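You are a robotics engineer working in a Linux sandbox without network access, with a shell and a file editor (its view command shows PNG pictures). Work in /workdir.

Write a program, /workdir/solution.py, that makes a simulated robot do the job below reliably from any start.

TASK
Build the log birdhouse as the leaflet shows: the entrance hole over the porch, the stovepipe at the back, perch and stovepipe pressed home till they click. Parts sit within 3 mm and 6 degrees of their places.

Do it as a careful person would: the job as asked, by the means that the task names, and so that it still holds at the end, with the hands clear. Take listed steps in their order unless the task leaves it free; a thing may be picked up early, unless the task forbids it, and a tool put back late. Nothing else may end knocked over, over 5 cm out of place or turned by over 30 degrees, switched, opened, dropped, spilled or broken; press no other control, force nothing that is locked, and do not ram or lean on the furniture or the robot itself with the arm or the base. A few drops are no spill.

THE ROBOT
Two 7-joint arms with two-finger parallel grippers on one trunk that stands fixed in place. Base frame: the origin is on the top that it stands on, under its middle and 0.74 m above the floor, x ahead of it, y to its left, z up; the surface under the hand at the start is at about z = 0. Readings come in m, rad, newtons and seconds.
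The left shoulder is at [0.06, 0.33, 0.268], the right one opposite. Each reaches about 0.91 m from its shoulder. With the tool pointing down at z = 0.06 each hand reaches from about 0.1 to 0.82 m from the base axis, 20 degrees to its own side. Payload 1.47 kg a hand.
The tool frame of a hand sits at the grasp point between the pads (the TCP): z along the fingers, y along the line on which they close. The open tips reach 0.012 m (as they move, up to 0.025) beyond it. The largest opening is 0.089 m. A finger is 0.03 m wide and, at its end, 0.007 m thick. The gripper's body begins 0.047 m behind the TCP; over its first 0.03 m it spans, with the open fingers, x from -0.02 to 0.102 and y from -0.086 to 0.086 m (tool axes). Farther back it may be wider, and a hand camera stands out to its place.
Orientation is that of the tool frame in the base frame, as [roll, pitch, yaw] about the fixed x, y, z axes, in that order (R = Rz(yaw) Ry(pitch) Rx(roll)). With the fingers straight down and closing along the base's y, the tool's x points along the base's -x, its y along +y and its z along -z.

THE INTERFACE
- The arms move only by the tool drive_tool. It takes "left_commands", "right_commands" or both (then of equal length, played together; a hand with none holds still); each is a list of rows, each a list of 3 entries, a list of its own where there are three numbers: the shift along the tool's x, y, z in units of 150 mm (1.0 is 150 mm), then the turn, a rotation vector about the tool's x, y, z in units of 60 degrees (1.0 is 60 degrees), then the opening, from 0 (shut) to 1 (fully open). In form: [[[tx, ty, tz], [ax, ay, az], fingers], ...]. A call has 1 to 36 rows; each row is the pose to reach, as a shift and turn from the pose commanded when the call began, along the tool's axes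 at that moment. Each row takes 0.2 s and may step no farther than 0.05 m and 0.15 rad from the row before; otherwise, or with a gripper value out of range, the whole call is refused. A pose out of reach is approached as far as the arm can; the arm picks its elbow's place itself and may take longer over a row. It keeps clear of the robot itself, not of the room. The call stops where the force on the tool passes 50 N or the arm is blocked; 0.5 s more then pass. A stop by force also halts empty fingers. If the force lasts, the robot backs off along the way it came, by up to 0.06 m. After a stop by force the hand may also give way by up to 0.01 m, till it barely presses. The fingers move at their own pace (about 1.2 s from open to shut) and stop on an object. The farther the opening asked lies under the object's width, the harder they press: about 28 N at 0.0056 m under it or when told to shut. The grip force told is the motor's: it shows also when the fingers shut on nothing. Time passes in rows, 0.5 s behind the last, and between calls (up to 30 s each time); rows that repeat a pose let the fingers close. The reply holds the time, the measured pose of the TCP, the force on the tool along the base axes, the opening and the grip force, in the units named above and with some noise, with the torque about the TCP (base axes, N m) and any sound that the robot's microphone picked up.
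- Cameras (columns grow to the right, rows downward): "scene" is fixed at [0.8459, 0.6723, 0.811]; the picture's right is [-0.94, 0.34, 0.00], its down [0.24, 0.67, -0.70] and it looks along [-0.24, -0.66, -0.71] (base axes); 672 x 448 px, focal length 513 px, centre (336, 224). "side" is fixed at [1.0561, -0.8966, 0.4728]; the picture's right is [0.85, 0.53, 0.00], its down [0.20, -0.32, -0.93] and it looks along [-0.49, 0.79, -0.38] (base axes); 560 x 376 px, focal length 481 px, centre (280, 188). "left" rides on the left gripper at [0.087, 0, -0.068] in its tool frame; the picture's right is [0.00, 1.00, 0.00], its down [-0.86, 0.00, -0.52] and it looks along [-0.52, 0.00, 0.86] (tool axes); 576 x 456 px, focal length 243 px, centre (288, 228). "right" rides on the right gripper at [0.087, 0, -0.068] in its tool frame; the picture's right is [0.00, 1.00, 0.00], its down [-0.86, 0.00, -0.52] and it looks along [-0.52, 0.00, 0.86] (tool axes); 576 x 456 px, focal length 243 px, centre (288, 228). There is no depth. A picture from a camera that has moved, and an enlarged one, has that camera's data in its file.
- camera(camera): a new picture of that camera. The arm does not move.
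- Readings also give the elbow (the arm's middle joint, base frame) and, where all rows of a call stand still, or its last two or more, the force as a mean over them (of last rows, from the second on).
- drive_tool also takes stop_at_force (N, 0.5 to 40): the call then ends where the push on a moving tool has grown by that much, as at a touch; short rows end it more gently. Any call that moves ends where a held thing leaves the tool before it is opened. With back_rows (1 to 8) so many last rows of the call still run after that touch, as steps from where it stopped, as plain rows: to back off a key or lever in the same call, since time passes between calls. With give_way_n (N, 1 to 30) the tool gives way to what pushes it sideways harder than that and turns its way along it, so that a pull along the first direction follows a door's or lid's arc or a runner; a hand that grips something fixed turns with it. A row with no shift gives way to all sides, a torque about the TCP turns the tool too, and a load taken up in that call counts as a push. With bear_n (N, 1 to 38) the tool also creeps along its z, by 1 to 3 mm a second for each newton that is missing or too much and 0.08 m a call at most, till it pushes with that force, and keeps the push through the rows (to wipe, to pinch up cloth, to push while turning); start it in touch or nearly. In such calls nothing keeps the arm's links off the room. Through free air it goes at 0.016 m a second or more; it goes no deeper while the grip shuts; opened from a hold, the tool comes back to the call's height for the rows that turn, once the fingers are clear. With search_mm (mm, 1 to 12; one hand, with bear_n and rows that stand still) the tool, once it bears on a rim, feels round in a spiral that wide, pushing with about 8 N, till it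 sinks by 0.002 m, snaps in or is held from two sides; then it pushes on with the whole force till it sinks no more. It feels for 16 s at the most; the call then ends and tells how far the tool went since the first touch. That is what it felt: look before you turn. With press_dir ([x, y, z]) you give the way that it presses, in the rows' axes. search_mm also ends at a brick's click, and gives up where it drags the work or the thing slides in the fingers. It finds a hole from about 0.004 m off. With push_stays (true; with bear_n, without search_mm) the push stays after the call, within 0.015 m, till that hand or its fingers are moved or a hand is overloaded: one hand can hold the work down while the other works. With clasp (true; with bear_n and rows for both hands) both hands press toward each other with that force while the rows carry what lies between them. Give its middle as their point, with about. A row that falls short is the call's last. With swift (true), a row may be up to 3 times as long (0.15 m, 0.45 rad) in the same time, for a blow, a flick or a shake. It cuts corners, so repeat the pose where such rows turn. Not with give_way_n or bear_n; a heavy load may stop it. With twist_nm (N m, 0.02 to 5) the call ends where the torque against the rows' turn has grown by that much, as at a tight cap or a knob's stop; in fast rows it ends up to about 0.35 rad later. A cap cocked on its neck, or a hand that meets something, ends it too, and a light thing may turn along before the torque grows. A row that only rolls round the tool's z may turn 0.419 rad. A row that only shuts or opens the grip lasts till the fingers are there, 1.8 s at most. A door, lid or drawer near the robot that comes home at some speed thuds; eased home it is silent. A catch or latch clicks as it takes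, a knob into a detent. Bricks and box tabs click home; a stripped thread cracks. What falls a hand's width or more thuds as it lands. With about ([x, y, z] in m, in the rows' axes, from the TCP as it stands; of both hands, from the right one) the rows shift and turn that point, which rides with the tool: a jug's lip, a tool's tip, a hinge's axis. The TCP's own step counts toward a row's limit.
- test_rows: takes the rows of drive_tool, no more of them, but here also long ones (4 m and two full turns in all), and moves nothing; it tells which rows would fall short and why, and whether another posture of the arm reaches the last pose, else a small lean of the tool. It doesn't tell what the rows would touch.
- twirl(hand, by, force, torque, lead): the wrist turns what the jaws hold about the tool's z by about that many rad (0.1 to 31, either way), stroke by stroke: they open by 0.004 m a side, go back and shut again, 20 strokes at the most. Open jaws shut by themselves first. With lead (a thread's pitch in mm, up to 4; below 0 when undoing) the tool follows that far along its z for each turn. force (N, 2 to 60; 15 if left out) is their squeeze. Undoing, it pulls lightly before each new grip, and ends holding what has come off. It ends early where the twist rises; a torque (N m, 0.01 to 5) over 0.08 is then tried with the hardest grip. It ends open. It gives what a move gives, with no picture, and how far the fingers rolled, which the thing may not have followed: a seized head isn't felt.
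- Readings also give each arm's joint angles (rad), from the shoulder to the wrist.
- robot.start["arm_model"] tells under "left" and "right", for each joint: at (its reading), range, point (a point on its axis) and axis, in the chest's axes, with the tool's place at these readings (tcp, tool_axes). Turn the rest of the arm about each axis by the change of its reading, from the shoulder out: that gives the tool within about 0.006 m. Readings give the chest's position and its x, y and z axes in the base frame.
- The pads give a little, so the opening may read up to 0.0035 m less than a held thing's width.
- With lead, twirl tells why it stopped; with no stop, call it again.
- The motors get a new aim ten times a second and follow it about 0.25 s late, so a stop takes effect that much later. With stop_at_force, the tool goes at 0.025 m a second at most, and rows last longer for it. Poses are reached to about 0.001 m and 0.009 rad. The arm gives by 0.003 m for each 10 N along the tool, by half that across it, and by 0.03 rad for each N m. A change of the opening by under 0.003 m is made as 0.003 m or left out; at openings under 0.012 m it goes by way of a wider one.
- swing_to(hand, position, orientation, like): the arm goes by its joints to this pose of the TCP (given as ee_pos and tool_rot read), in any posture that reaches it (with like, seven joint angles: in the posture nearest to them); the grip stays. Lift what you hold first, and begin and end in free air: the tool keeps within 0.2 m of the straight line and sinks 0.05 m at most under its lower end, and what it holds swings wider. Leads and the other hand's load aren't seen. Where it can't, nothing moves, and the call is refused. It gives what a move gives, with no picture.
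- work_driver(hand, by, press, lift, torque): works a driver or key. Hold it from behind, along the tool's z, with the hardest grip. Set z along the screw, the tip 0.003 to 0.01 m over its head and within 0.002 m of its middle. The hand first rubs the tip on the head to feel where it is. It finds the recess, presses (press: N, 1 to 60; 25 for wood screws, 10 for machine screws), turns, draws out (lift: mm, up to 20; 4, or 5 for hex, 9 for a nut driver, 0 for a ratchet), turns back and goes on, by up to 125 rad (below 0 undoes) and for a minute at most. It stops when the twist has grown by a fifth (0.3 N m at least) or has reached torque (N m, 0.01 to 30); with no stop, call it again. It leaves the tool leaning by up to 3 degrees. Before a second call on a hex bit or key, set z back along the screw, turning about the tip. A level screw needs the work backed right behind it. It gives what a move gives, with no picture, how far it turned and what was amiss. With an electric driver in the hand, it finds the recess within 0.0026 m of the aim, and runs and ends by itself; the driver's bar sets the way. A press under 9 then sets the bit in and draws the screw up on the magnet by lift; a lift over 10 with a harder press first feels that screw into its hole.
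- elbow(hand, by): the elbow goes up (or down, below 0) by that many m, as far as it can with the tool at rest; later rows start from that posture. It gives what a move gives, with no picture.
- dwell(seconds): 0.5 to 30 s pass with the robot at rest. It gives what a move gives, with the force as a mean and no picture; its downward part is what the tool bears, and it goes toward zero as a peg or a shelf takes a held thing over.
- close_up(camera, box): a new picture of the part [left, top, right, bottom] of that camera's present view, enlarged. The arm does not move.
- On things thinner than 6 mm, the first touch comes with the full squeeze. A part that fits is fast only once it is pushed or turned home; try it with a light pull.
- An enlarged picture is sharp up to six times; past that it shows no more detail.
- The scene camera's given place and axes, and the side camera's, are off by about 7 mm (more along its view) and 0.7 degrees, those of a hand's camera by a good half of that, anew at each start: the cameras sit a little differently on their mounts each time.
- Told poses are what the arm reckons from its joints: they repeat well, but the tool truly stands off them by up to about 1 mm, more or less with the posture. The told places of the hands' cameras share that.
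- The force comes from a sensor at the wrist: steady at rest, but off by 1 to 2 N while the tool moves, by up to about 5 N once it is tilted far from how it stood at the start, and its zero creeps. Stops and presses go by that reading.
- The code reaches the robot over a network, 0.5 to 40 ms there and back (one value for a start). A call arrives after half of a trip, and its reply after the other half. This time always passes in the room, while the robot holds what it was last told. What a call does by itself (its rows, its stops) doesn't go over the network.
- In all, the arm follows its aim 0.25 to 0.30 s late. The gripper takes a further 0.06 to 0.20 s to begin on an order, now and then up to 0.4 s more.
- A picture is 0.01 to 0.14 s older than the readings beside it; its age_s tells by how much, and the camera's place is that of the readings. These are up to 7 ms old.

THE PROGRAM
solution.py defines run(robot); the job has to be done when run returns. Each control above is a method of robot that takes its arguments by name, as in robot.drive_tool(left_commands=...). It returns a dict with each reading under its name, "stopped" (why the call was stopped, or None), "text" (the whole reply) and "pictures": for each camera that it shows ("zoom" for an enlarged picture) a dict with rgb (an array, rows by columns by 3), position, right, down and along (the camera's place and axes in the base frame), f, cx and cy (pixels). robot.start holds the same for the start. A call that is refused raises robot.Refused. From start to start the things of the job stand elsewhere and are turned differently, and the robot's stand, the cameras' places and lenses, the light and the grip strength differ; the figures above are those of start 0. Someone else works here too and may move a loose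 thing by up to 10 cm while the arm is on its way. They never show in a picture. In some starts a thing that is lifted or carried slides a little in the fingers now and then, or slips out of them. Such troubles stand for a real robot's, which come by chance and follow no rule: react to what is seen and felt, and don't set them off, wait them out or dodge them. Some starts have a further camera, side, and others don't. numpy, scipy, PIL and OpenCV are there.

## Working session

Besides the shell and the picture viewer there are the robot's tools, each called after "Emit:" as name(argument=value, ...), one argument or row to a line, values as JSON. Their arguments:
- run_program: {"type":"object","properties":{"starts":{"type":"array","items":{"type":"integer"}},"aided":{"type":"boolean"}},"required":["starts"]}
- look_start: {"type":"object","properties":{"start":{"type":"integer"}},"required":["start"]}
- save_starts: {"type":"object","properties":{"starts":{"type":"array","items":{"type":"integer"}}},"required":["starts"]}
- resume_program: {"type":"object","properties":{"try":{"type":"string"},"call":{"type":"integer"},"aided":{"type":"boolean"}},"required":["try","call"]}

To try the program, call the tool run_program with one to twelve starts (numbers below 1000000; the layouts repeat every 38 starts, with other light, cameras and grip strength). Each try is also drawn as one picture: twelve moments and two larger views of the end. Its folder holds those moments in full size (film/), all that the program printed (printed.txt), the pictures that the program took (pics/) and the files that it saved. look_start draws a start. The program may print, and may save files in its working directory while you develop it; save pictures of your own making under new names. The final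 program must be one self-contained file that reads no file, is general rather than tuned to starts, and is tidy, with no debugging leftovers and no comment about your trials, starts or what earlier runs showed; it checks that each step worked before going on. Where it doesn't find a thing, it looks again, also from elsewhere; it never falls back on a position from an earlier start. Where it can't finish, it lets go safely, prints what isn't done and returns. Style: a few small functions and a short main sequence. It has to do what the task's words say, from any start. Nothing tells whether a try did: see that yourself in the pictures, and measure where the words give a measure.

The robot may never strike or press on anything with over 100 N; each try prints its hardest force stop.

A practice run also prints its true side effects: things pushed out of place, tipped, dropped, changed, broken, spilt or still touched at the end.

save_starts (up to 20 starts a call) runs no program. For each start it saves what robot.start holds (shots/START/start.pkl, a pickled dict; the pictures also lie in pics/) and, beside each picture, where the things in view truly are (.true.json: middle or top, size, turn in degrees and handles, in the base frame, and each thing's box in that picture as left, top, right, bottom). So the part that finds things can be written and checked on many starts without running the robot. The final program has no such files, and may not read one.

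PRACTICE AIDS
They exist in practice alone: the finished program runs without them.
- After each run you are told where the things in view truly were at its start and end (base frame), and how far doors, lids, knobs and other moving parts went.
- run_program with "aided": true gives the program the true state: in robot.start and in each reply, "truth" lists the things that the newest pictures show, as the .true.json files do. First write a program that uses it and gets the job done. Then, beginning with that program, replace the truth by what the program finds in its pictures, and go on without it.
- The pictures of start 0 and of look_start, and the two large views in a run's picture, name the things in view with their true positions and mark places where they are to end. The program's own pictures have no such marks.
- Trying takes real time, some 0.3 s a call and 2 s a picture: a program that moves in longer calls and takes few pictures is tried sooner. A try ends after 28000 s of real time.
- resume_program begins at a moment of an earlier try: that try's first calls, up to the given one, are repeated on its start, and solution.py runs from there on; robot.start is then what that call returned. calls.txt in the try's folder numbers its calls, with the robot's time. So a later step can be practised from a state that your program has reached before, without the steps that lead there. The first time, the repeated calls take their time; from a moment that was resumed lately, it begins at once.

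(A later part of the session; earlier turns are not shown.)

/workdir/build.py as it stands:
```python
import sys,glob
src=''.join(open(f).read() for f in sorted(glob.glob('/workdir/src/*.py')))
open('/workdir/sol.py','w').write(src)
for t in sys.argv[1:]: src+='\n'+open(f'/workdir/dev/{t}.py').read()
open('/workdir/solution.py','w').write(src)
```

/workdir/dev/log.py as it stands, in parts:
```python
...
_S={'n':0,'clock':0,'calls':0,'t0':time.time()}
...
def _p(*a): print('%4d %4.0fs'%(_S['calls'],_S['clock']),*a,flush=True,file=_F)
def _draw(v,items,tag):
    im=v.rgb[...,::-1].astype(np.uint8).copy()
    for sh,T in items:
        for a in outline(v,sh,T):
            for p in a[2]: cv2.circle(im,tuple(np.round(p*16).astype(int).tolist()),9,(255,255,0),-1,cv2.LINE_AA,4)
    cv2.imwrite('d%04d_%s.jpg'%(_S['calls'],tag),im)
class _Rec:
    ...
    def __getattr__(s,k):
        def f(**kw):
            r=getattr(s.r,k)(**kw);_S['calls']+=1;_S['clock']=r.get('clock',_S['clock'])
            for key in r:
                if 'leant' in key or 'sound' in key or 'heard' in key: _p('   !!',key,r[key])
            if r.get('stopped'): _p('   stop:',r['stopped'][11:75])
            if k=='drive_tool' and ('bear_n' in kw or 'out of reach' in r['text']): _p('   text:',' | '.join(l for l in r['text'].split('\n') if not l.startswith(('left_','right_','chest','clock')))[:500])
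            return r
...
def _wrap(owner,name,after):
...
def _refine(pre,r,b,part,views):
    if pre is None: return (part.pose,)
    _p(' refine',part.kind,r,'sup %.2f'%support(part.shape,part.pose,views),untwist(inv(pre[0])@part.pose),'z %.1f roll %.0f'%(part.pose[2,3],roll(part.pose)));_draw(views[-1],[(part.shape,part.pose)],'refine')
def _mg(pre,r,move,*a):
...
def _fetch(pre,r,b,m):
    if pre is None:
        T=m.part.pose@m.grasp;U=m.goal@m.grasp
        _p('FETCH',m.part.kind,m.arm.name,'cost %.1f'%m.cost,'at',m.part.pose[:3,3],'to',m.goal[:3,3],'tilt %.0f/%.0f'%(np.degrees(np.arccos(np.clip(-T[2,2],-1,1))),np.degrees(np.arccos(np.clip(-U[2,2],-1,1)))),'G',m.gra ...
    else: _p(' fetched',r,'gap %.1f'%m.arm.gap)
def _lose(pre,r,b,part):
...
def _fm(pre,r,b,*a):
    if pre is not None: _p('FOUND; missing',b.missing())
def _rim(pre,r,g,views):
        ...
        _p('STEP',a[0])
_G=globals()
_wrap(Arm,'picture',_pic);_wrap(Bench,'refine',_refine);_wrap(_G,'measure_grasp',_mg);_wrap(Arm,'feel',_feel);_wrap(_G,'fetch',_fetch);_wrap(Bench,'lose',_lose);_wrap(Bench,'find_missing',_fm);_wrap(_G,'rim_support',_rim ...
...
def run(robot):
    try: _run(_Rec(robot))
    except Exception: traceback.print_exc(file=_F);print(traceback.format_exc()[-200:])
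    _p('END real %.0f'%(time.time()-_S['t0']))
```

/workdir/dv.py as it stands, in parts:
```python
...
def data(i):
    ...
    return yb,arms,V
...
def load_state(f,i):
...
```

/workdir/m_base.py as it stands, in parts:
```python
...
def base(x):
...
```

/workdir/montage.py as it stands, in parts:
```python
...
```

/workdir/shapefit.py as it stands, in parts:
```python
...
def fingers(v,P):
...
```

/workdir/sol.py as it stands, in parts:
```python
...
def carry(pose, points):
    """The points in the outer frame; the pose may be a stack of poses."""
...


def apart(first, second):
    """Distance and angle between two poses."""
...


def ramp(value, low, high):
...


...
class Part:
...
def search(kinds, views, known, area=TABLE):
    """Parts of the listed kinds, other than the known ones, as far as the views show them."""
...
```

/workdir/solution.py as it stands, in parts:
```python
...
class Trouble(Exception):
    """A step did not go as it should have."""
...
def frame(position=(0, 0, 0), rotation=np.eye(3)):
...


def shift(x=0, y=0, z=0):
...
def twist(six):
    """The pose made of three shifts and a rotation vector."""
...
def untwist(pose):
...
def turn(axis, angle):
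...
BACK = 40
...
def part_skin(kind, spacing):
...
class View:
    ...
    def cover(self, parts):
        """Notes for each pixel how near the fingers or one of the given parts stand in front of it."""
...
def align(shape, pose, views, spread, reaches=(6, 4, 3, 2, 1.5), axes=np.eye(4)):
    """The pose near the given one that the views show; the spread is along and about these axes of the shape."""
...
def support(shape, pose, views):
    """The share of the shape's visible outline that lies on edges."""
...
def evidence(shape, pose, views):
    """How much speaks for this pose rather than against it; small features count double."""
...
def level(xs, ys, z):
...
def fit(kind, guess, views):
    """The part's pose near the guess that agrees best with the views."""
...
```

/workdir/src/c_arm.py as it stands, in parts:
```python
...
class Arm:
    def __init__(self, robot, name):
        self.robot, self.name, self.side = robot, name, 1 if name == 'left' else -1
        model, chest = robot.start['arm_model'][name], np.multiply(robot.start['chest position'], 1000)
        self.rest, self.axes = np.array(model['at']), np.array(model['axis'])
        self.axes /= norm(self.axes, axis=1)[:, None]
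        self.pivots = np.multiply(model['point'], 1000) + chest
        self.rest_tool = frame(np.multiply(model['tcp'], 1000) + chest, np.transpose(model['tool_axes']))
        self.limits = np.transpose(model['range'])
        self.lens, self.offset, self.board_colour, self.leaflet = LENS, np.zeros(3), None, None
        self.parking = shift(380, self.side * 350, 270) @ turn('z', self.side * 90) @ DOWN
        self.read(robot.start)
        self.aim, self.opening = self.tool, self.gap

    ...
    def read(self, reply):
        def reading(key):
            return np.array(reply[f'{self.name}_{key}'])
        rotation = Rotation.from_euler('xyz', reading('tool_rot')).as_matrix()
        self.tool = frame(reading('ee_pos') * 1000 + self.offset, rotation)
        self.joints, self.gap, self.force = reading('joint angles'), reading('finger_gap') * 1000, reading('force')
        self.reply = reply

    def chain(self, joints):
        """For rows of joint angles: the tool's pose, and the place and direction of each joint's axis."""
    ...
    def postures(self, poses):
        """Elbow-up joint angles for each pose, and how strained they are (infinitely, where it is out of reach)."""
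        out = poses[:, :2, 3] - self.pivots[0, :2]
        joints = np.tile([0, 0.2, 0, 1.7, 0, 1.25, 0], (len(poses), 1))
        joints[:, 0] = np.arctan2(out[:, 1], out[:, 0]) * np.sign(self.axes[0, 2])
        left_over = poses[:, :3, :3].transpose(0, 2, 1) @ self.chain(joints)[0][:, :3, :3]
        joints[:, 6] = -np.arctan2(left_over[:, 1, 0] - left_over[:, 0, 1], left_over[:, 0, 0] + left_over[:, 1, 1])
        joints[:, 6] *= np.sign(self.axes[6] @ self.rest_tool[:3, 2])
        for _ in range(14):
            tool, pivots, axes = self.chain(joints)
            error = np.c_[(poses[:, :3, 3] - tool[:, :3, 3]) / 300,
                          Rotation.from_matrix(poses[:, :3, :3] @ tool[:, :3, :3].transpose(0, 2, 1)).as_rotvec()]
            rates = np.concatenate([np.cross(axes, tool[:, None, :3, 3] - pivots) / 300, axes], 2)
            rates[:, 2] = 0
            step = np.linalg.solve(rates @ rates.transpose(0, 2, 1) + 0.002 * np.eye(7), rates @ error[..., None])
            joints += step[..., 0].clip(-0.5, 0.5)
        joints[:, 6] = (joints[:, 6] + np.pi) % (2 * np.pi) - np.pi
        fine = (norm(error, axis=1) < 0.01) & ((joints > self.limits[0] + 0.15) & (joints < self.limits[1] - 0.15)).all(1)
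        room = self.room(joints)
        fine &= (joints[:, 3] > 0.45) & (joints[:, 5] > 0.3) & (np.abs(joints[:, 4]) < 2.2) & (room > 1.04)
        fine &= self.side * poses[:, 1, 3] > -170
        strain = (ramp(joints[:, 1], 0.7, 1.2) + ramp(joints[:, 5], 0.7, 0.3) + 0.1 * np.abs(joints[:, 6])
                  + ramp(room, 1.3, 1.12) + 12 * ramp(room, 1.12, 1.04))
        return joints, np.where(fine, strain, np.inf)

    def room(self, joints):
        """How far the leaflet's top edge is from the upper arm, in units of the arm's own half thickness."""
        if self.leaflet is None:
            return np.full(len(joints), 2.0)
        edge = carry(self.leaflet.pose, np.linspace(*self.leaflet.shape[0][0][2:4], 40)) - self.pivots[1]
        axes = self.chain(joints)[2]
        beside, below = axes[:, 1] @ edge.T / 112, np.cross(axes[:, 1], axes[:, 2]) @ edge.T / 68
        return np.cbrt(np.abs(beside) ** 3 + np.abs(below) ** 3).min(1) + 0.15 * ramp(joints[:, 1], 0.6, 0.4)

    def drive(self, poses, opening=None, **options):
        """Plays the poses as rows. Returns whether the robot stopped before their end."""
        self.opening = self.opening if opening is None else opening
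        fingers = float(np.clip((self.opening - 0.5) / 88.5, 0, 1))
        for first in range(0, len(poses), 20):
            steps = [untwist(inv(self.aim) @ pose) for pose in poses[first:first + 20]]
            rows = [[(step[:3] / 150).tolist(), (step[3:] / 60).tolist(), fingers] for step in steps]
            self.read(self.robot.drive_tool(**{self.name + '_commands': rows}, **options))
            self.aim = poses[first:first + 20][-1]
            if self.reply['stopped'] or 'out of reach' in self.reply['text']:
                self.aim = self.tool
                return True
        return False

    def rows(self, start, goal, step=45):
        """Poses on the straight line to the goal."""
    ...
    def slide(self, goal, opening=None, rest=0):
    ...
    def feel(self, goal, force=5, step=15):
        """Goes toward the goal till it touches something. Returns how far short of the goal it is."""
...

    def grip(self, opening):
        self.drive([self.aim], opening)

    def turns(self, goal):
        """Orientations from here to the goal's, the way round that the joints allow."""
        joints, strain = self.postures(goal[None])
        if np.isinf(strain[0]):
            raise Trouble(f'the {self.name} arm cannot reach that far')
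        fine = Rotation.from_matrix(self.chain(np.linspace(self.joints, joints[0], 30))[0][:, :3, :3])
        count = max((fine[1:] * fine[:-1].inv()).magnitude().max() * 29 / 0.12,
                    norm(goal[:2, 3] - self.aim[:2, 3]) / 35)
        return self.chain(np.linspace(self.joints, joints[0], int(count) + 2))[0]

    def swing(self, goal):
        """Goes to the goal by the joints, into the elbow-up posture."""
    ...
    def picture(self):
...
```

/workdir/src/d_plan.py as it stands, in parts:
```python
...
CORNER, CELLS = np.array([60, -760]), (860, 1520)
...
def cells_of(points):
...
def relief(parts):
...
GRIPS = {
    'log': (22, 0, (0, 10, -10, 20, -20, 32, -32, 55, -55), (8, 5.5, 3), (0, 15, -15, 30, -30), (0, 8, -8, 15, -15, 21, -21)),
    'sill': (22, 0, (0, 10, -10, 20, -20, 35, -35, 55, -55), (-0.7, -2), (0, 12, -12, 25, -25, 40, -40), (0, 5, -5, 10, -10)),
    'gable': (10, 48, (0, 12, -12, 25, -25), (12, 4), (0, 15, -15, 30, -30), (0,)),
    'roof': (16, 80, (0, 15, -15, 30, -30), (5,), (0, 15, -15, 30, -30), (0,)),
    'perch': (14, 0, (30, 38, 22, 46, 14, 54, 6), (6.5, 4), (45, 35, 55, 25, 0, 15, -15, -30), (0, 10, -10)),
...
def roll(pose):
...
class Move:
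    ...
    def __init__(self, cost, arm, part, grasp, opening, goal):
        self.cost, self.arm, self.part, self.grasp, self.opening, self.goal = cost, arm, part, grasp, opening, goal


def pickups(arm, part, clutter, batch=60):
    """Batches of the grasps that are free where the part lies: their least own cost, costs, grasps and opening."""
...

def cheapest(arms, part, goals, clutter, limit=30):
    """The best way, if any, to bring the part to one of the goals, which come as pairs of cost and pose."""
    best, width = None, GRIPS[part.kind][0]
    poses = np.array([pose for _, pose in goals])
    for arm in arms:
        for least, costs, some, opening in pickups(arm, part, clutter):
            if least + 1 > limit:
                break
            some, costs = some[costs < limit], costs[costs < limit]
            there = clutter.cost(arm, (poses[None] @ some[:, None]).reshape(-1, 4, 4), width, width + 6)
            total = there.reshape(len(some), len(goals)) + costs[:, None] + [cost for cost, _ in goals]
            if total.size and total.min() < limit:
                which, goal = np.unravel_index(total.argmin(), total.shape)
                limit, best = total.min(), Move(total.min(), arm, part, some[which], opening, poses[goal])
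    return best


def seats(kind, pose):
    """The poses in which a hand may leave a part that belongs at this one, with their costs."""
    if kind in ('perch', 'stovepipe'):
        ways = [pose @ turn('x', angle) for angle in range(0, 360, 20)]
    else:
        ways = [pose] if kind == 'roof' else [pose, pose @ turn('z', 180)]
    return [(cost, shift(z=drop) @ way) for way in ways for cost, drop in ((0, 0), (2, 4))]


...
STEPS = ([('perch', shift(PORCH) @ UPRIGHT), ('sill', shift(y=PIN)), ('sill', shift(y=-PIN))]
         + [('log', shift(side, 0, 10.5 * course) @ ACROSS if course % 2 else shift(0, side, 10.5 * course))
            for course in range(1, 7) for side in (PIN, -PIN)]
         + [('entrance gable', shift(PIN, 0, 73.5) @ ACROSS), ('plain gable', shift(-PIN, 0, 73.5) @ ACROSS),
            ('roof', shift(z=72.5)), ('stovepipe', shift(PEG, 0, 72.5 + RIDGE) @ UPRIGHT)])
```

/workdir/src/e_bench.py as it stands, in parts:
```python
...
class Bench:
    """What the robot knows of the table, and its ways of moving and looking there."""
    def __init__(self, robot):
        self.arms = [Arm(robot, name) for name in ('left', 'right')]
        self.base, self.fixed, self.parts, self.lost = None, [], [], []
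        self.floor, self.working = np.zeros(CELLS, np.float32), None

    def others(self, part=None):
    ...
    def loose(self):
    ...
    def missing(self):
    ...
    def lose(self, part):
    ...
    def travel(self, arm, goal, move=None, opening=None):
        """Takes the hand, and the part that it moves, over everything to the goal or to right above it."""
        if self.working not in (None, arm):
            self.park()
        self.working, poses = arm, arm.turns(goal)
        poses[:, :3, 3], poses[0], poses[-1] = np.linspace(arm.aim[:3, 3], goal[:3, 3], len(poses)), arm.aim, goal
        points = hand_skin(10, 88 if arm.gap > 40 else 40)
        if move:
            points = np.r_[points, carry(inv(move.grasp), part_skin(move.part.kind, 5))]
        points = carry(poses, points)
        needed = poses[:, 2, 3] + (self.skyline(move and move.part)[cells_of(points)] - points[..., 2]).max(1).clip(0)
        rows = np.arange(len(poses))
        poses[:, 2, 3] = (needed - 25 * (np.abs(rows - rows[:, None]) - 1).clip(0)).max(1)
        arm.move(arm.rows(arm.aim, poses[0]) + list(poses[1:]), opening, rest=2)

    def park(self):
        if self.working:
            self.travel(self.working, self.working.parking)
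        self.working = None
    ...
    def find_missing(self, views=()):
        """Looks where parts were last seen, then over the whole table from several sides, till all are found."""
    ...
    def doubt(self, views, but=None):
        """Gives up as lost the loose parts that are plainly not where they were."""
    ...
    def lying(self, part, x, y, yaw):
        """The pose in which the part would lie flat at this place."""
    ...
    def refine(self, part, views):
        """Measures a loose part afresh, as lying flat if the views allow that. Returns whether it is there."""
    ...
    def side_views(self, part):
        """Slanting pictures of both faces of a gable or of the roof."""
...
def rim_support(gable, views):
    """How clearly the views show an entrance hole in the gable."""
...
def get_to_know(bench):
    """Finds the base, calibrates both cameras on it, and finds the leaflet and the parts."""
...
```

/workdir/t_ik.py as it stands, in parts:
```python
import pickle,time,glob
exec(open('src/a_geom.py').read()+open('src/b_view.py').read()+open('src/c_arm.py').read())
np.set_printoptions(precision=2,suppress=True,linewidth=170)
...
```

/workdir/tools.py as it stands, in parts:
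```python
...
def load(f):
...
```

View /workdir/v/a.png

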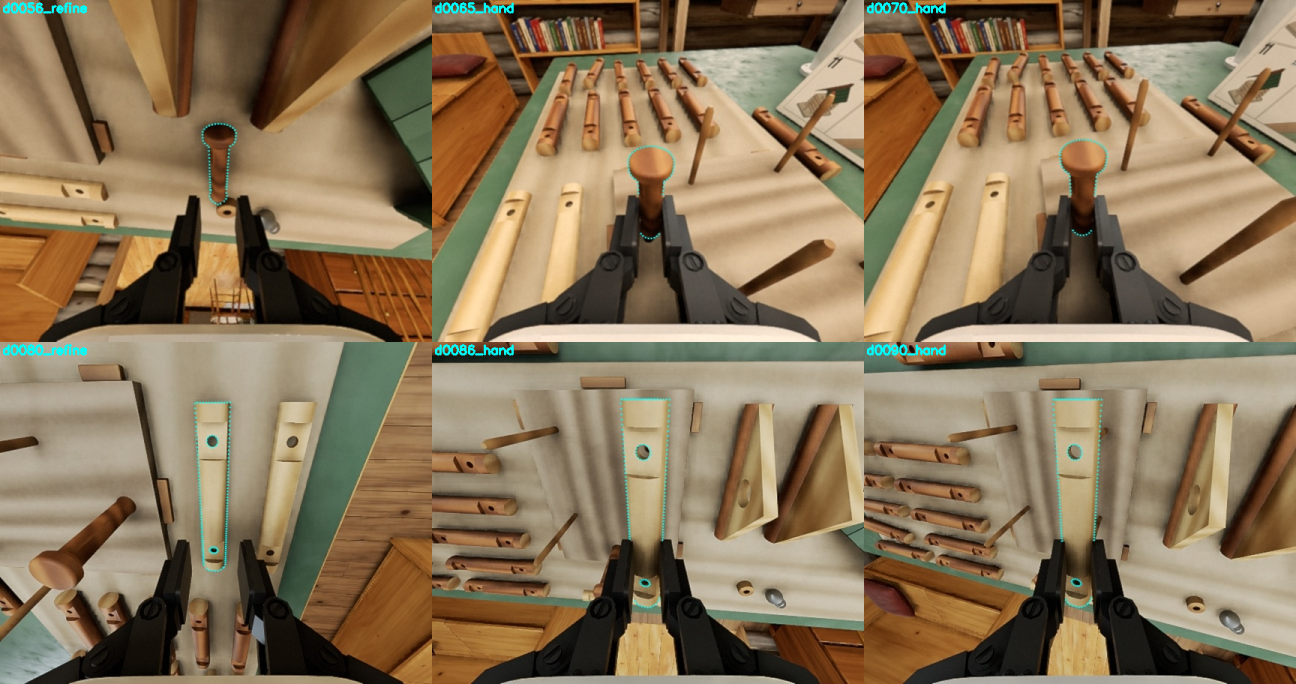

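```bash
cd /workdir && python3 - <<'EOF'
p='src/c_arm.py';s=open(p).read()
old=s[s.index("        for _ in range(14):"):s.index("    def drive(")]
new='''        for _ in range(14):
            tool, pivots, axes = self.chain(joints)
            error = np.c_[(poses[:, :3, 3] - tool[:, :3, 3]) / 300,
                          Rotation.from_matrix(poses[:, :3, :3] @ tool[:, :3, :3].transpose(0, 2, 1)).as_rotvec()]
            rates = np.concatenate([np.cross(axes, tool[:, None, :3, 3] - pivots) / 300, axes], 2)
            step = np.linalg.solve(rates @ rates.transpose(0, 2, 1) + 0.002 * np.eye(7), rates @ error[..., None])[..., 0]
            joints += step / np.maximum(np.abs(step).max(1, keepdims=True) / 0.3, 1)
        joints[:, 6] = (joints[:, 6] + np.pi) % (2 * np.pi) - np.pi
        fine = (norm(error, axis=1) < 0.01) & ((joints > self.limits[0] + 0.15) & (joints < self.limits[1] - 0.15)).all(1)
        room, wrist = self.room(joints), pivots[:, 4:, 2].min(1)
        fine &= (joints[:, 3] > 0.45) & (joints[:, 5] > 0.3) & (np.abs(joints[:, 4]) < 2.2) & (room > 1.04)
        fine &= (self.side * poses[:, 1, 3] > -170) & (wrist > 150)
        strain = (ramp(joints[:, 1], 0.7, 1.2) + ramp(joints[:, 5], 0.7, 0.3) + 0.1 * np.abs(joints[:, 6])
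                  + ramp(wrist, 200, 150) + ramp(room, 1.3, 1.1) + 8 * ramp(room, 1.1, 1.04))
        return joints, np.where(fine, strain, np.inf)

    def room(self, joints):
        """How far the leaflet's top edge is from the upper arm, in units of the arm's own half thickness."""
        if self.leaflet is None:
            return np.full(len(joints), 2.0)
        edge = carry(self.leaflet.pose, np.linspace(*self.leaflet.shape[0][0][2:4], 40)) - self.pivots[1]
        axes = self.chain(joints)[2]
        upward = axes[:, 2] * np.sign(axes[:, 2, 2:])
        beside, along, below = (axis @ edge.T for axis in (axes[:, 1], upward, np.cross(axes[:, 1], upward)))
        return np.cbrt(np.abs(beside / np.interp(along, (40, 200), (132, 60))) ** 3
                       + (np.hypot(below, along.clip(None, 0)) / 68) ** 3).min(1)

'''
s=s.replace(old,new)
s=s.replace("""        joints, strain = self.postures(goal[None])
        if np.isinf(strain[0]):
""","""        joints = self.postures(goal[None])[0]
        if max(apart(self.chain(joints)[0][0], goal)) > 3:
""")
open(p,'w').write(s)
EOF
python3 build.py; cat > t_h.py <<'EOF'
exec(open('/workdir/dv.py').read())
b=load_state('runs/014_start15/state0067.pkl',15)
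a=b.arms[0]
J=np.array([[-0.223, 0.911, 0.496, 1.726, 1.112, 1.077, -2.454]])
print(a.room(J))
T=a.chain(J)[0];j,s=a.postures(T[:1]);print(j,s,a.room(j),a.chain(j)[1][0,4:])
import re,ast
for i in (0,9):
    yb,arms,V=data(i);L=pickle.load(open(f'v/found{i}.pkl','rb'))[1][1]
    for l in open(f'runs/013_start{i}/printed.txt'):
        n=l.split()[0];q=np.array([ast.literal_eval(re.search(r'\[[^\]]*\]',l).group())]);f=re.search(r'up to (\d+)',l)
        a=arms[n];a.leaflet=Part('leaflet',L)
        print('  ',n,l.split()[1],a.room(q),f and f.group(1),q[0,:4],a.postures(a.chain(q)[0])[0][0,:4])
EOF
python3 t_h.py
```

```text
[1.01]
[[ 0.03  0.85  0.17  1.71  1.32  1.26 -2.51]] [inf] [1.09] [[561.59 245.18 184.75]
 [561.59 245.18 184.75]
 [592.46 161.62  99.67]]
   left 20 [0.97] 9 [-0.26  0.7  -0.11  1.44] [-0.35  0.69 -0.    1.44]
   left 0 [0.96] 8 [ 0.01  0.9  -0.01  1.09] [ 0.    0.9  -0.    1.09]
   left -15 [1.02] 4 [0.22 0.91 0.07 1.08] [ 0.26  0.9  -0.    1.08]
   left -30 [0.98] 7 [0.45 0.98 0.14 0.95] [0.52 0.98 0.   0.95]
   left -45 [0.77] 37 [0.7  1.14 0.23 0.65] [ 0.78  1.13 -0.    0.65]
   right -20 [1.43] None [-0.33  1.29 -0.11  0.39] [-0.35  1.26  0.    0.44]
   right 0 [1.5] None [-0.    1.26  0.02  0.44] [ 0.    1.25 -0.    0.45]
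   right 15 [1.52] None [0.24 1.3  0.1  0.36] [0.26 1.25 0.   0.46]
   right 30 [1.4] None [0.5  1.27 0.13 0.41] [ 0.52  1.25 -0.    0.45]
   right 45 [1.11] None [0.74 1.3  0.25 0.36] [0.78 1.25 0.   0.46]
   left 20 [1.] 6 [-0.28  0.85 -0.11  1.18] [-0.35  0.84 -0.    1.18]
   left 0 [1.06] 6 [ 0.01  0.91 -0.01  1.07] [ 0.    0.91 -0.    1.07]
   left -15 [1.03] 20 [0.23 0.97 0.07 0.96] [0.26 0.97 0.   0.96]
   left -30 [0.92] 22 [0.46 1.07 0.15 0.79] [ 0.52  1.06 -0.    0.79]
   left -45 [0.82] 41 [0.71 1.12 0.22 0.66] [ 0.79  1.11 -0.    0.66]
   right -20 [1.5] None [-0.33  1.32 -0.11  0.33] [-0.35  1.24 -0.    0.47]
   right 0 [1.57] None [0.   1.27 0.   0.41] [ 0.    1.26 -0.    0.44]
   right 15 [1.63] None [0.25 1.31 0.08 0.35] [ 0.26  1.25 -0.    0.46]
   right 30 [1.54] None [0.5  1.27 0.1  0.41] [0.52 1.25 0.   0.45]
   right 45 [1.22] None [0.77 1.3  0.07 0.37] [ 0.79  1.26 -0.    0.45]
```

```bash
cd /workdir && python3 - <<'EOF'
p='src/c_arm.py';s=open(p).read()
s=s.replace("""            step = np.linalg.solve(rates @ rates.transpose(0, 2, 1) + 0.002 * np.eye(7), rates @ error[..., None])[..., 0]
            joints += step / np.maximum(np.abs(step).max(1, keepdims=True) / 0.3, 1)
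""","""            rates[:, 2] = 0
            step = np.linalg.solve(rates @ rates.transpose(0, 2, 1) + 0.002 * np.eye(7), rates @ error[..., None])
            joints += step[..., 0].clip(-0.5, 0.5)
""")
s=s.replace("pivots[:, 4:, 2].min(1)","pivots[:, 4, 2]")
s=s.replace('''    def grip(self, opening):''','''    def press(self, force, **options):
        """Bears down on what the hand touches. Returns whether that clicked."""
        self.drive([self.aim] * 8, bear_n=force, press_dir=(-self.aim[2, :3]).tolist(), **options)
        self.aim = self.tool
        return self.clicked

    def grip(self, opening):''')
s=s.replace("""        self.reply = reply
""","""        self.reply, self.clicked = reply, self.clicked or 'snap' in str(reply.get('heard'))
""")
s=s.replace("""        self.read(robot.start)
""","""        self.clicked = False
        self.read(robot.start)
""")
open(p,'w').write(s)

p='src/e_bench.py';s=open(p).read()
s=s.replace("""        arm.move(arm.rows(arm.aim, poses[0]) + list(poses[1:]), opening, rest=2)
""","""        arm.move(arm.rows(arm.aim, poses[0]) + list(poses[1:]), opening, rest=2)
        if abs(arm.joints[2]) > 0.25:
            arm.swing(arm.aim)
            arm.move([arm.aim], rest=1)
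""")
open(p,'w').write(s)

p='src/d_plan.py';s=open(p).read()
s=s.replace("""def seats(kind, pose):""","""def seats(kind, pose):""")
open(p,'w').write(s)
EOF
cat > src/f_build.py <<'EOF'


# ---------------------------------------------------------------- choosing the next move

def havens(bench, part, count, shunning=()):
    """For each way round, the roomiest few places on the board to set the part down: pairs of cost and pose."""
    taken = (relief(bench.others(part)) > 0) | (np.abs(bench.floor - bench.base.pose[2, 3] + 11) > 1)
    room = cv2.distanceTransform(np.uint8(~taken), cv2.DIST_L2, 3)
    places, found = level(np.arange(390, 680, 10), np.arange(-420, 421, 10), 0).reshape(-1, 3), []
    for yaw in range(0, 360, 30):
        around = room[cells_of(places[:, None] + carry(turn('z', yaw), part_skin(part.kind, 9)))].min(1)
        cost = (3 * ramp(around, 40, 8) + ramp(places[:, 0], 560, 680) + 1e3 * (around < 8)
                + norm(places[:, :2] - part.pose[:2, 3], axis=1) / 300)
        for spot in shunning:
            cost += 6 * ramp(norm(places[:, :2] - spot[:2, 3], axis=1), 200, 100)
        for _ in range(count):
            best = cost.argmin()
            if cost[best] < 1e3:
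                found.append((cost[best], bench.lying(part, *places[best, :2], yaw)))
            cost += 1e3 * (norm(places - places[best], axis=1) < 70)
    return sorted(found, key=lambda haven: haven[0])


def set_downs(kind, places):
    """The poses in which a hand may leave a part at these places; a log may be left rolled."""
    rolls = (0, 30, -30, 55, -55) if kind == 'log' else (0,)
    return [(cost + abs(angle) / 8 + drop / 2, shift(z=drop) @ pose @ turn('x', angle))
            for cost, pose in places for angle in rolls for drop in (0, 4)]


def detour(bench, part, goals, limit):
    """The best move, if any, to a place from which the part can be taken to its goal."""
    clutter, places = bench.clutter(part), []
    if not can_grip(bench.arms, part, clutter):
        return None
    for cost, pose in havens(bench, part, 3):
        onward = cheapest(bench.arms, Part(part.kind, pose), goals, clutter, min([12] + [c + 2 - cost for c, _ in places]))
        if onward:
            places.append((cost + onward.cost, pose))
    places.sort(key=lambda place: place[0])
    return cheapest(bench.arms, part, set_downs(part.kind, places[:4]), clutter, limit) if places else None


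def clear_way(bench, part, seat):
    """A move, if any, that takes away a loose part which keeps the hand from this one or from its seat."""
    stuck = not can_grip(bench.arms, part, bench.clutter(part))
    spot = part.pose if stuck else seat
    near = sorted((norm(carry(other.pose, part_skin(other.kind, 9)) - spot[:3, 3], axis=1).min(), index, other)
                  for index, other in enumerate(bench.loose()) if other is not part)
    near = [other for distance, _, other in near if distance < 110]
    if stuck and not can_grip(bench.arms, part, bench.clutter(part, *near)):
        return None
    for other in sorted(near, key=lambda other: stuck and not can_grip(bench.arms, part, bench.clutter(part, other))):
        places = havens(bench, other, 1, (part.pose, seat))[:6]
        move = places and cheapest(bench.arms, other, set_downs(other.kind, places), bench.clutter(other))
        if move:
            return move
    return None


def next_move(bench, parts, seat):
    """A move that seats one of the parts, or else one that prepares for that; None if no grasp serves."""
    parts = sorted(parts, key=lambda part: norm(part.pose[:2, 3] - seat[:2, 3]))
    goals, move = seats(parts[0].kind, seat), None
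    for part in parts:
        move = cheapest(bench.arms, part, goals, bench.clutter(part), move.cost if move else 30) or move
        if move and move.cost < 3.5:
            break
    if move:
        move.final = True
    for part in parts:
        if not move or (move.final and move.cost > 9):
            move = detour(bench, part, goals, move.cost + 1 if move else 30) or move
    for part in parts:
        move = move or clear_way(bench, part, seat)
    return move


# ---------------------------------------------------------------- handling parts

def fetch(bench, move):
    """Grips the part, after making sure from above and from nearby that it and its neighbours are still there."""
    arm, part, planned = move.arm, move.part, move.part.pose
    bench.travel(arm, part.pose @ move.grasp @ shift(z=-BACK), opening=move.opening)
    for near in (False, True):
        if near:
            arm.slide(part.pose @ move.grasp @ shift(z=-BACK), rest=2)
        view = arm.picture()
        if not bench.refine(part, [view]):
            bench.lose(part)
        bench.doubt([view], but=part)
        distance, angle = apart(planned, part.pose)
        if bench.lost or distance > 4 or angle > 6:
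            raise Trouble(f'things near the {part.kind} are not as they were')
    tool, bench.handling = part.pose @ move.grasp, move
    if arm.feel(tool @ shift(z=-4), 6) > 2 or arm.feel(tool, 4, 1) > 2:
        raise Trouble(f'the fingers met something beside the {part.kind}')
    arm.grip(0)
    arm.slide(shift(z=15) @ tool)
    check_grip(move)


def gripping(move):
    return move.arm.opening == 0 and -7 < move.arm.gap - GRIPS[move.part.kind][0] < 2.5


def check_grip(move):
    if not gripping(move):
        raise Trouble(f'the {move.part.kind} is not in the fingers')


def measure_grasp(move):
    """Sees how the part sits in the fingers."""
    check_grip(move)
    arm, shape = move.arm, move.part.shape
    view = arm.picture()
    pose = view.tool @ inv(move.grasp)
    closing = move.grasp[:3, 1] * (0, 1, 1) / norm(move.grasp[1:3, 1])
    place = (move.grasp @ shift(z=18))[0, 3], 0, GRIPS[move.part.kind][1]
    axes = frame(place, np.transpose([(1, 0, 0), closing, np.cross((1, 0, 0), closing)]))
    spread = 3, 0.4, 2, 6 if move.part.kind in ('log', 'sill') else 0.3, 3, 0.3
    slips = [np.zeros(6)] + [np.eye(6)[k] * size * sign for k, size in ((0, 5), (2, 4), (4, 7)) for sign in (1, -1)]
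    poses = [align(shape, pose @ axes @ twist(slip) @ inv(axes), [view], spread, (12, 8, 5, 3, 2), axes) for slip in slips]
    scores = np.array([evidence(shape, pose, [view]) for pose in poses])
    scores[0] += 0.1 * abs(scores[0])
    move.part.pose = poses[scores.argmax()]
    if support(shape, move.part.pose, [view]) < 0.4:
        raise Trouble(f'the {move.part.kind} sits oddly in the fingers')
    move.grasp = inv(move.part.pose) @ view.tool


def hold_over(bench, move, height, nudge=(0, 0)):
    """Brings the part to this height over its goal, checking how it sits in the fingers."""
    arm, pose, width = move.arm, shift(*nudge, height) @ move.goal, GRIPS[move.part.kind][0]
    if norm(arm.aim[:2, 3] - (pose @ move.grasp)[:2, 3]) > 15 or apart(arm.aim, pose @ move.grasp)[1] > 5:
        bench.travel(arm, pose @ move.grasp, move)
    else:
        arm.slide(pose @ move.grasp, rest=2)
    for _ in range(4):
        measure_grasp(move)
        if np.isinf(bench.clutter(move.part).cost(arm, (shift(z=6) @ move.goal @ move.grasp)[None], width, width + 2)[0]):
            raise Trouble(f'the {move.part.kind} has slipped too far in the fingers')
        distance, angle = apart(move.part.pose, pose)
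        arm.slide(pose @ move.grasp, rest=2)
        if distance < 2.5 and angle < 2:
            break


def lower(move):
    """Lowers the part till it rests. Returns how high over its goal that is."""
    tool = move.goal @ move.grasp
    if move.arm.feel(shift(z=4) @ tool, 10) < 2:
        move.arm.feel(shift(z=-2.5) @ tool, 4, 1)
    return move.arm.tool[2, 3] - tool[2, 3]


def let_go(bench, move):
    move.arm.grip(max(move.arm.gap, GRIPS[move.part.kind][0]) + 6)
    bench.handling = None
    move.arm.slide(move.arm.aim @ shift(z=-BACK), rest=2)


def set_down(bench, move):
    """Sets the part down on the board, or the roof on the gables."""
    hold_over(bench, move, 20)
    if lower(move) > 6:
        raise Trouble(f'the {move.part.kind} met something on its way down')
    let_go(bench, move)
    move.part.pose = move.goal


NUDGES = [(0, 0), (0, 0), (1.3, 0), (-1.3, 0), (0, 1.3), (0, -1.3)]


def thread(bench, move):
    """Lowers a log or gable over its two pins."""
    tips = bench.base.pose[2, 3] + 81 + (0 if move.part.kind == 'sill' else 5.25) - move.goal[2, 3]
    for nudge in NUDGES:
        hold_over(bench, move, tips + 11, nudge)
        if move.arm.feel(shift(*nudge, tips - 6) @ move.goal @ move.grasp, 3.5, 1.5) < 1.5:
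            break
    else:
        raise Trouble(f'the {move.part.kind} did not go over the pins')
    if lower(move) > 7:
        raise Trouble(f'the {move.part.kind} did not go all the way down')
    let_go(bench, move)


def plug(bench, move):
    """Presses the perch into its hole, or the stovepipe onto its peg, till it clicks."""
    arm = move.arm
    hold_over(bench, move, 14)
    arm.clicked = False
    arm.feel(move.goal @ move.grasp, 4, 1)
    arm.press(35, search_mm=4)
    measure_grasp(move)
    if not arm.clicked:
        raise Trouble(f'the {move.part.kind} did not click')
    let_go(bench, move)


def back_out(bench):
    """Ends a move that went wrong. A part that is still in the fingers is set down on the board."""
    move = bench.handling
    if move and gripping(move):
        width = GRIPS[move.part.kind][0]
        places = set_downs(move.part.kind, havens(bench, move.part, 2))
        tools = np.array([pose @ move.grasp for _, pose in places])
        costs = bench.clutter(move.part).cost(move.arm, tools, width, width + 6) + [cost for cost, _ in places]
        move.goal = places[costs.argmin()][1]
        bench.travel(move.arm, shift(z=20) @ move.goal @ move.grasp, move)
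        lower(move)
    if move:
        move.part.pose = move.arm.aim @ inv(move.grasp)
        let_go(bench, move)
        bench.lose(move.part)


# ---------------------------------------------------------------- the job

def candidates(bench, name):
    """The loose parts that may go in next. Gables are told apart by the hole, the roof's ends by the peg."""
    kind = name.split()[-1]
    parts = [part for part in bench.loose() if part.kind == kind]
    if kind == 'gable' and len(parts) == 2:
        return [max(parts, key=lambda gable: rim_support(gable, bench.side_views(gable)))]
    if kind == 'roof' and parts:
        parts[0].pose = fit('roof', parts[0].pose, bench.side_views(parts[0]))
    if not parts:
        raise Trouble(f'the {name} was not found')
    return parts


def advance(bench, name, seat):
    """Makes one move toward putting the named part in. Returns whether it is in."""
    if bench.lost or name.split()[-1] in bench.missing():
        bench.find_missing()
    move = next_move(bench, candidates(bench, name), seat)
    if not move:
        raise Trouble(f'the fingers cannot get at the {name}')
    fetch(bench, move)
    if not move.final:
        set_down(bench, move)
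        return False
    {'roof': set_down, 'perch': plug, 'stovepipe': plug}.get(move.part.kind, thread)(bench, move)
    move.part.pose, move.part.placed = seat, True
    check_seat(bench, move)
    return True


def check_seat(bench, move):
    view = move.arm.picture()
    view.cover(bench.others(move.part))
    return align(move.part.shape, move.part.pose, [view], (2, 2, 2, 2, 2, 2))


def install(bench, name, seat):
    for _ in range(8):
        try:
            back_out(bench)
            if advance(bench, name, seat):
                return
        except Trouble as trouble:
            print(f'{name}: {trouble}')
    raise Trouble(f'the {name} could not be put in')


def run(robot):
    bench = Bench(robot)
    get_to_know(bench)
    for name, seat in STEPS:
        install(bench, name, bench.base.pose @ seat)
    bench.park()
EOF
python3 - <<'EOF'
p='/workdir/src/d_plan.py';s=open(p).read()
s=s.replace("""        self.cost, self.arm, self.part, self.grasp, self.opening, self.goal = cost, arm, part, grasp, opening, goal
""","""        self.cost, self.arm, self.part, self.grasp, self.opening, self.goal = cost, arm, part, grasp, opening, goal
        self.final = False
""")
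s=s.replace("""def cheapest(""","""def can_grip(arms, part, clutter):
    return any(len(costs) for arm in arms for _, costs, _, _ in pickups(arm, part, clutter))


def cheapest(""")
open(p,'w').write(s)
p='/workdir/src/e_bench.py';s=open(p).read()
s=s.replace("self.floor, self.working = np.zeros(CELLS, np.float32), None","self.floor, self.working, self.handling = np.zeros(CELLS, np.float32), None, None")
open(p,'w').write(s)
p='/workdir/dev/log.py';s=open(p).read()
s=s.replace("""    _p(' refine',""","""    if _S.get('quiet'): return
    _p(' refine',""")
s=s.replace("""    if pre is not None: _p('FOUND; missing',b.missing())""","""    _S['quiet']=pre is None
    if pre is not None: _p('FOUND; missing',b.missing(),[(p.kind[:2],*p.pose[:3,3].round().astype(int).tolist(),round(roll(p.pose))) for p in b.parts if p not in pre])
    else: return list(b.parts)""")
s=s.replace("_p('FETCH',m.part.kind,","_p('FETCH' if m.final else 'DETOUR',m.part.kind,")
s=s.replace("_p(' fetched',r,'gap %.1f'%m.arm.gap)","_p(' fetched',r,'gap %.1f'%m.arm.gap,'q3 %.2f'%m.arm.joints[2])")
s=s.replace("if 'leant' in key or 'sound' in key or 'heard' in key: _p('   !!',key,r[key])","if 'leant' in key: _p('   !!',key,r['left_joint angles' if 'left' in key else 'right_joint angles']);_S['leant']=_S.get('leant',0)+1\n                if 'heard' in key: _p('   !!',key,r[key])\n            if k=='swing_to': _p('   swing',r[kw['hand']+'_joint angles'][2])")
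s=s.replace("_G=globals()","""def _cs(pre,r,b,m):
    if pre is not None: v=_S['view'];_p(' seat',untwist(inv(m.part.pose)@r),'sup %.2f'%support(m.part.shape,r,[v]));_draw(v,[(m.part.shape,r)],'seat')
def print(*a,_print=print,**k):
    if not k: _p('PRINT',*a)
    _print(*a,**k)
_G=globals();_wrap(_G,'check_seat',_cs)""")
s=s.replace("    _p('END real %.0f'%(time.time()-_S['t0']))","    print('END real %.0f'%(time.time()-_S['t0']),'leant',_S.get('leant',0))")
open(p,'w').write(s)
EOF
python3 build.py log; python3 -c "import ast;ast.parse(open('/workdir/solution.py').read())"
```

```text
(no output)
```

Emit:
run_program(
  starts=[15,2],
)

```text
start 15: the program ran to its end; ended at 666 s after 321 calls; force stops 0; side effects: bh perch is still touched; picture: runs/017_start15/film.png
truly, at the start (base frame, m): split sill log middle [0.686, 0.0, 0.014], turned 90.0 degrees; split sill log middle [0.634, 0.0, 0.014], turned 90.0 degrees; notched log middle [0.67, -0.2, 0.02], turned 90.0 degrees; notched log middle [0.67, -0.37, 0.02], turned 90.0 degrees; notched log middle [0.616, -0.2, 0.02], turned 90.0 degrees; notched log middle [0.617, -0.397, 0.02], turned 80.0 degrees; notched log middle [0.562, -0.2, 0.02], turned 90.0 degrees; notched log middle [0.562, -0.37, 0.02], turned 90.0 degrees; notched log middle [0.508, -0.2, 0.02], turned 90.0 degrees; notched log middle [0.508, -0.37, 0.02], turned 90.0 degrees; notched log middle [0.454, -0.2, 0.02], turned 90.0 degrees; notched log middle [0.454, -0.37, 0.02], turned 90.0 degrees; notched log middle [0.349, -0.111, 0.011], turned -90.0 degrees; notched log middle [0.4, -0.37, 0.02], turned 90.0 degrees; entrance gable middle [0.465, 0.135, 0.049], turned 180.0 degrees; plain gable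 middle [0.465, 0.195, 0.049], turned 180.0 degrees
truly, at the end (base frame, m): split sill log middle [0.678, 0.001, 0.014], turned 91.0 degrees; split sill log middle [0.639, 0.0, 0.014], turned 77.0 degrees; notched log middle [0.664, -0.199, 0.02], turned 91.0 degrees; notched log middle [0.666, -0.369, 0.02], turned 91.0 degrees; notched log middle [0.61, -0.199, 0.02], turned 91.0 degrees; notched log middle [0.613, -0.396, 0.02], turned 81.0 degrees; notched log middle [0.556, -0.2, 0.02], turned 91.0 degrees; notched log middle [0.558, -0.37, 0.02], turned 91.0 degrees; notched log middle [0.496, -0.209, 0.02], turned 98.0 degrees; notched log middle [0.504, -0.37, 0.02], turned 91.0 degrees; notched log middle [0.448, -0.201, 0.02], turned 91.0 degrees; notched log middle [0.45, -0.371, 0.02], turned 91.0 degrees; notched log middle [0.347, -0.111, 0.011], turned -89.0 degrees; notched log middle [0.396, -0.371, 0.02], turned 91.0 degrees; entrance gable middle [0.456, 0.135, 0.049], turned -179.0 degrees; plain gable middle [0.456, 0.194, 0.049], turned -179.0 degrees
perch: the perch sits oddly in the fingers
perch: the perch did not click
perch: things near the perch are not as they were
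perch: the perch sits oddly in the fingers
perch: the fingers met something beside the perch
perch: the perch did not click
perch: the perch did not click
perch: the perch did not click
1319, in g
    try: r=f(*a,**k)
           ~^^^^^^^^
  File "solution.py", line 1280, in install
    raise Trouble(f'the {name} could not be put in')
<run_path>.Trouble: the perch could not be put in

END real 735 leant 0

start 2: the program ran to its end; ended at 309 s after 167 calls; force stops 0; side effects: none; picture: runs/017_start2/film.png
truly, at the start (base frame, m): split sill log middle [0.686, -0.05, 0.014], turned 90.0 degrees; split sill log middle [0.634, -0.05, 0.014], turned 90.0 degrees; notched log middle [0.67, -0.25, 0.02], turned 90.0 degrees; notched log middle [0.708, -0.417, 0.019], turned -113.0 degrees; notched log middle [0.616, -0.25, 0.02], turned 90.0 degrees; notched log middle [0.616, -0.42, 0.02], turned 90.0 degrees; notched log middle [0.562, -0.25, 0.02], turned 90.0 degrees; notched log middle [0.562, -0.42, 0.02], turned 90.0 degrees; notched log middle [0.508, -0.25, 0.02], turned 90.0 degrees; notched log middle [0.51, -0.445, 0.02], turned -80.0 degrees; notched log middle [0.454, -0.25, 0.02], turned 90.0 degrees; notched log middle [0.451, -0.436, 0.02], turned 92.0 degrees; notched log middle [0.4, -0.25, 0.02], turned 90.0 degrees; notched log middle [0.382, -0.442, 0.02], turned -106.0 degrees; entrance gable middle [0.438, 0.071, 0.049], turned 14.0 degrees; plain gable middle [0.385, 0.168, 0.049], turned -17.0 degrees
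truly, at the end (base frame, m): split sill log middle [0.682, -0.049, 0.014], turned 90.0 degrees; split sill log middle [0.63, -0.049, 0.014], turned 90.0 degrees; notched log middle [0.666, -0.249, 0.02], turned 90.0 degrees; notched log middle [0.705, -0.416, 0.019], turned -114.0 degrees; notched log middle [0.612, -0.249, 0.02], turned 90.0 degrees; notched log middle [0.612, -0.419, 0.02], turned 90.0 degrees; notched log middle [0.558, -0.25, 0.02], turned 90.0 degrees; notched log middle [0.558, -0.419, 0.02], turned 90.0 degrees; notched log middle [0.519, -0.271, 0.02], turned 75.0 degrees; notched log middle [0.506, -0.444, 0.02], turned -79.0 degrees; notched log middle [0.45, -0.249, 0.02], turned 90.0 degrees; notched log middle [0.447, -0.435, 0.02], turned 92.0 degrees; notched log middle [0.396, -0.25, 0.02], turned 90.0 degrees; notched log middle [0.378, -0.442, 0.02], turned -106.0 degrees; entrance gable middle [0.433, 0.072, 0.049], turned 14.0 degrees; plain gable middle [0.38, 0.168, 0.049], turned -17.0 degrees
perch: the perch did not click
perch: things near the perch are not as they were
perch: the fingers met something beside the perch
perch: the fingers met something beside the perch
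perch: the fingers met something beside the perch
perch: the fingers met something beside the perch
perch: the fingers met something beside the perch
perch: the fingers met something beside the perch
1319, in g
    try: r=f(*a,**k)
           ~^^^^^^^^
  File "solution.py", line 1280, in install
    raise Trouble(f'the {name} could not be put in')
<run_path>.Trouble: the perch could not be put in

END real 260 leant 0
```

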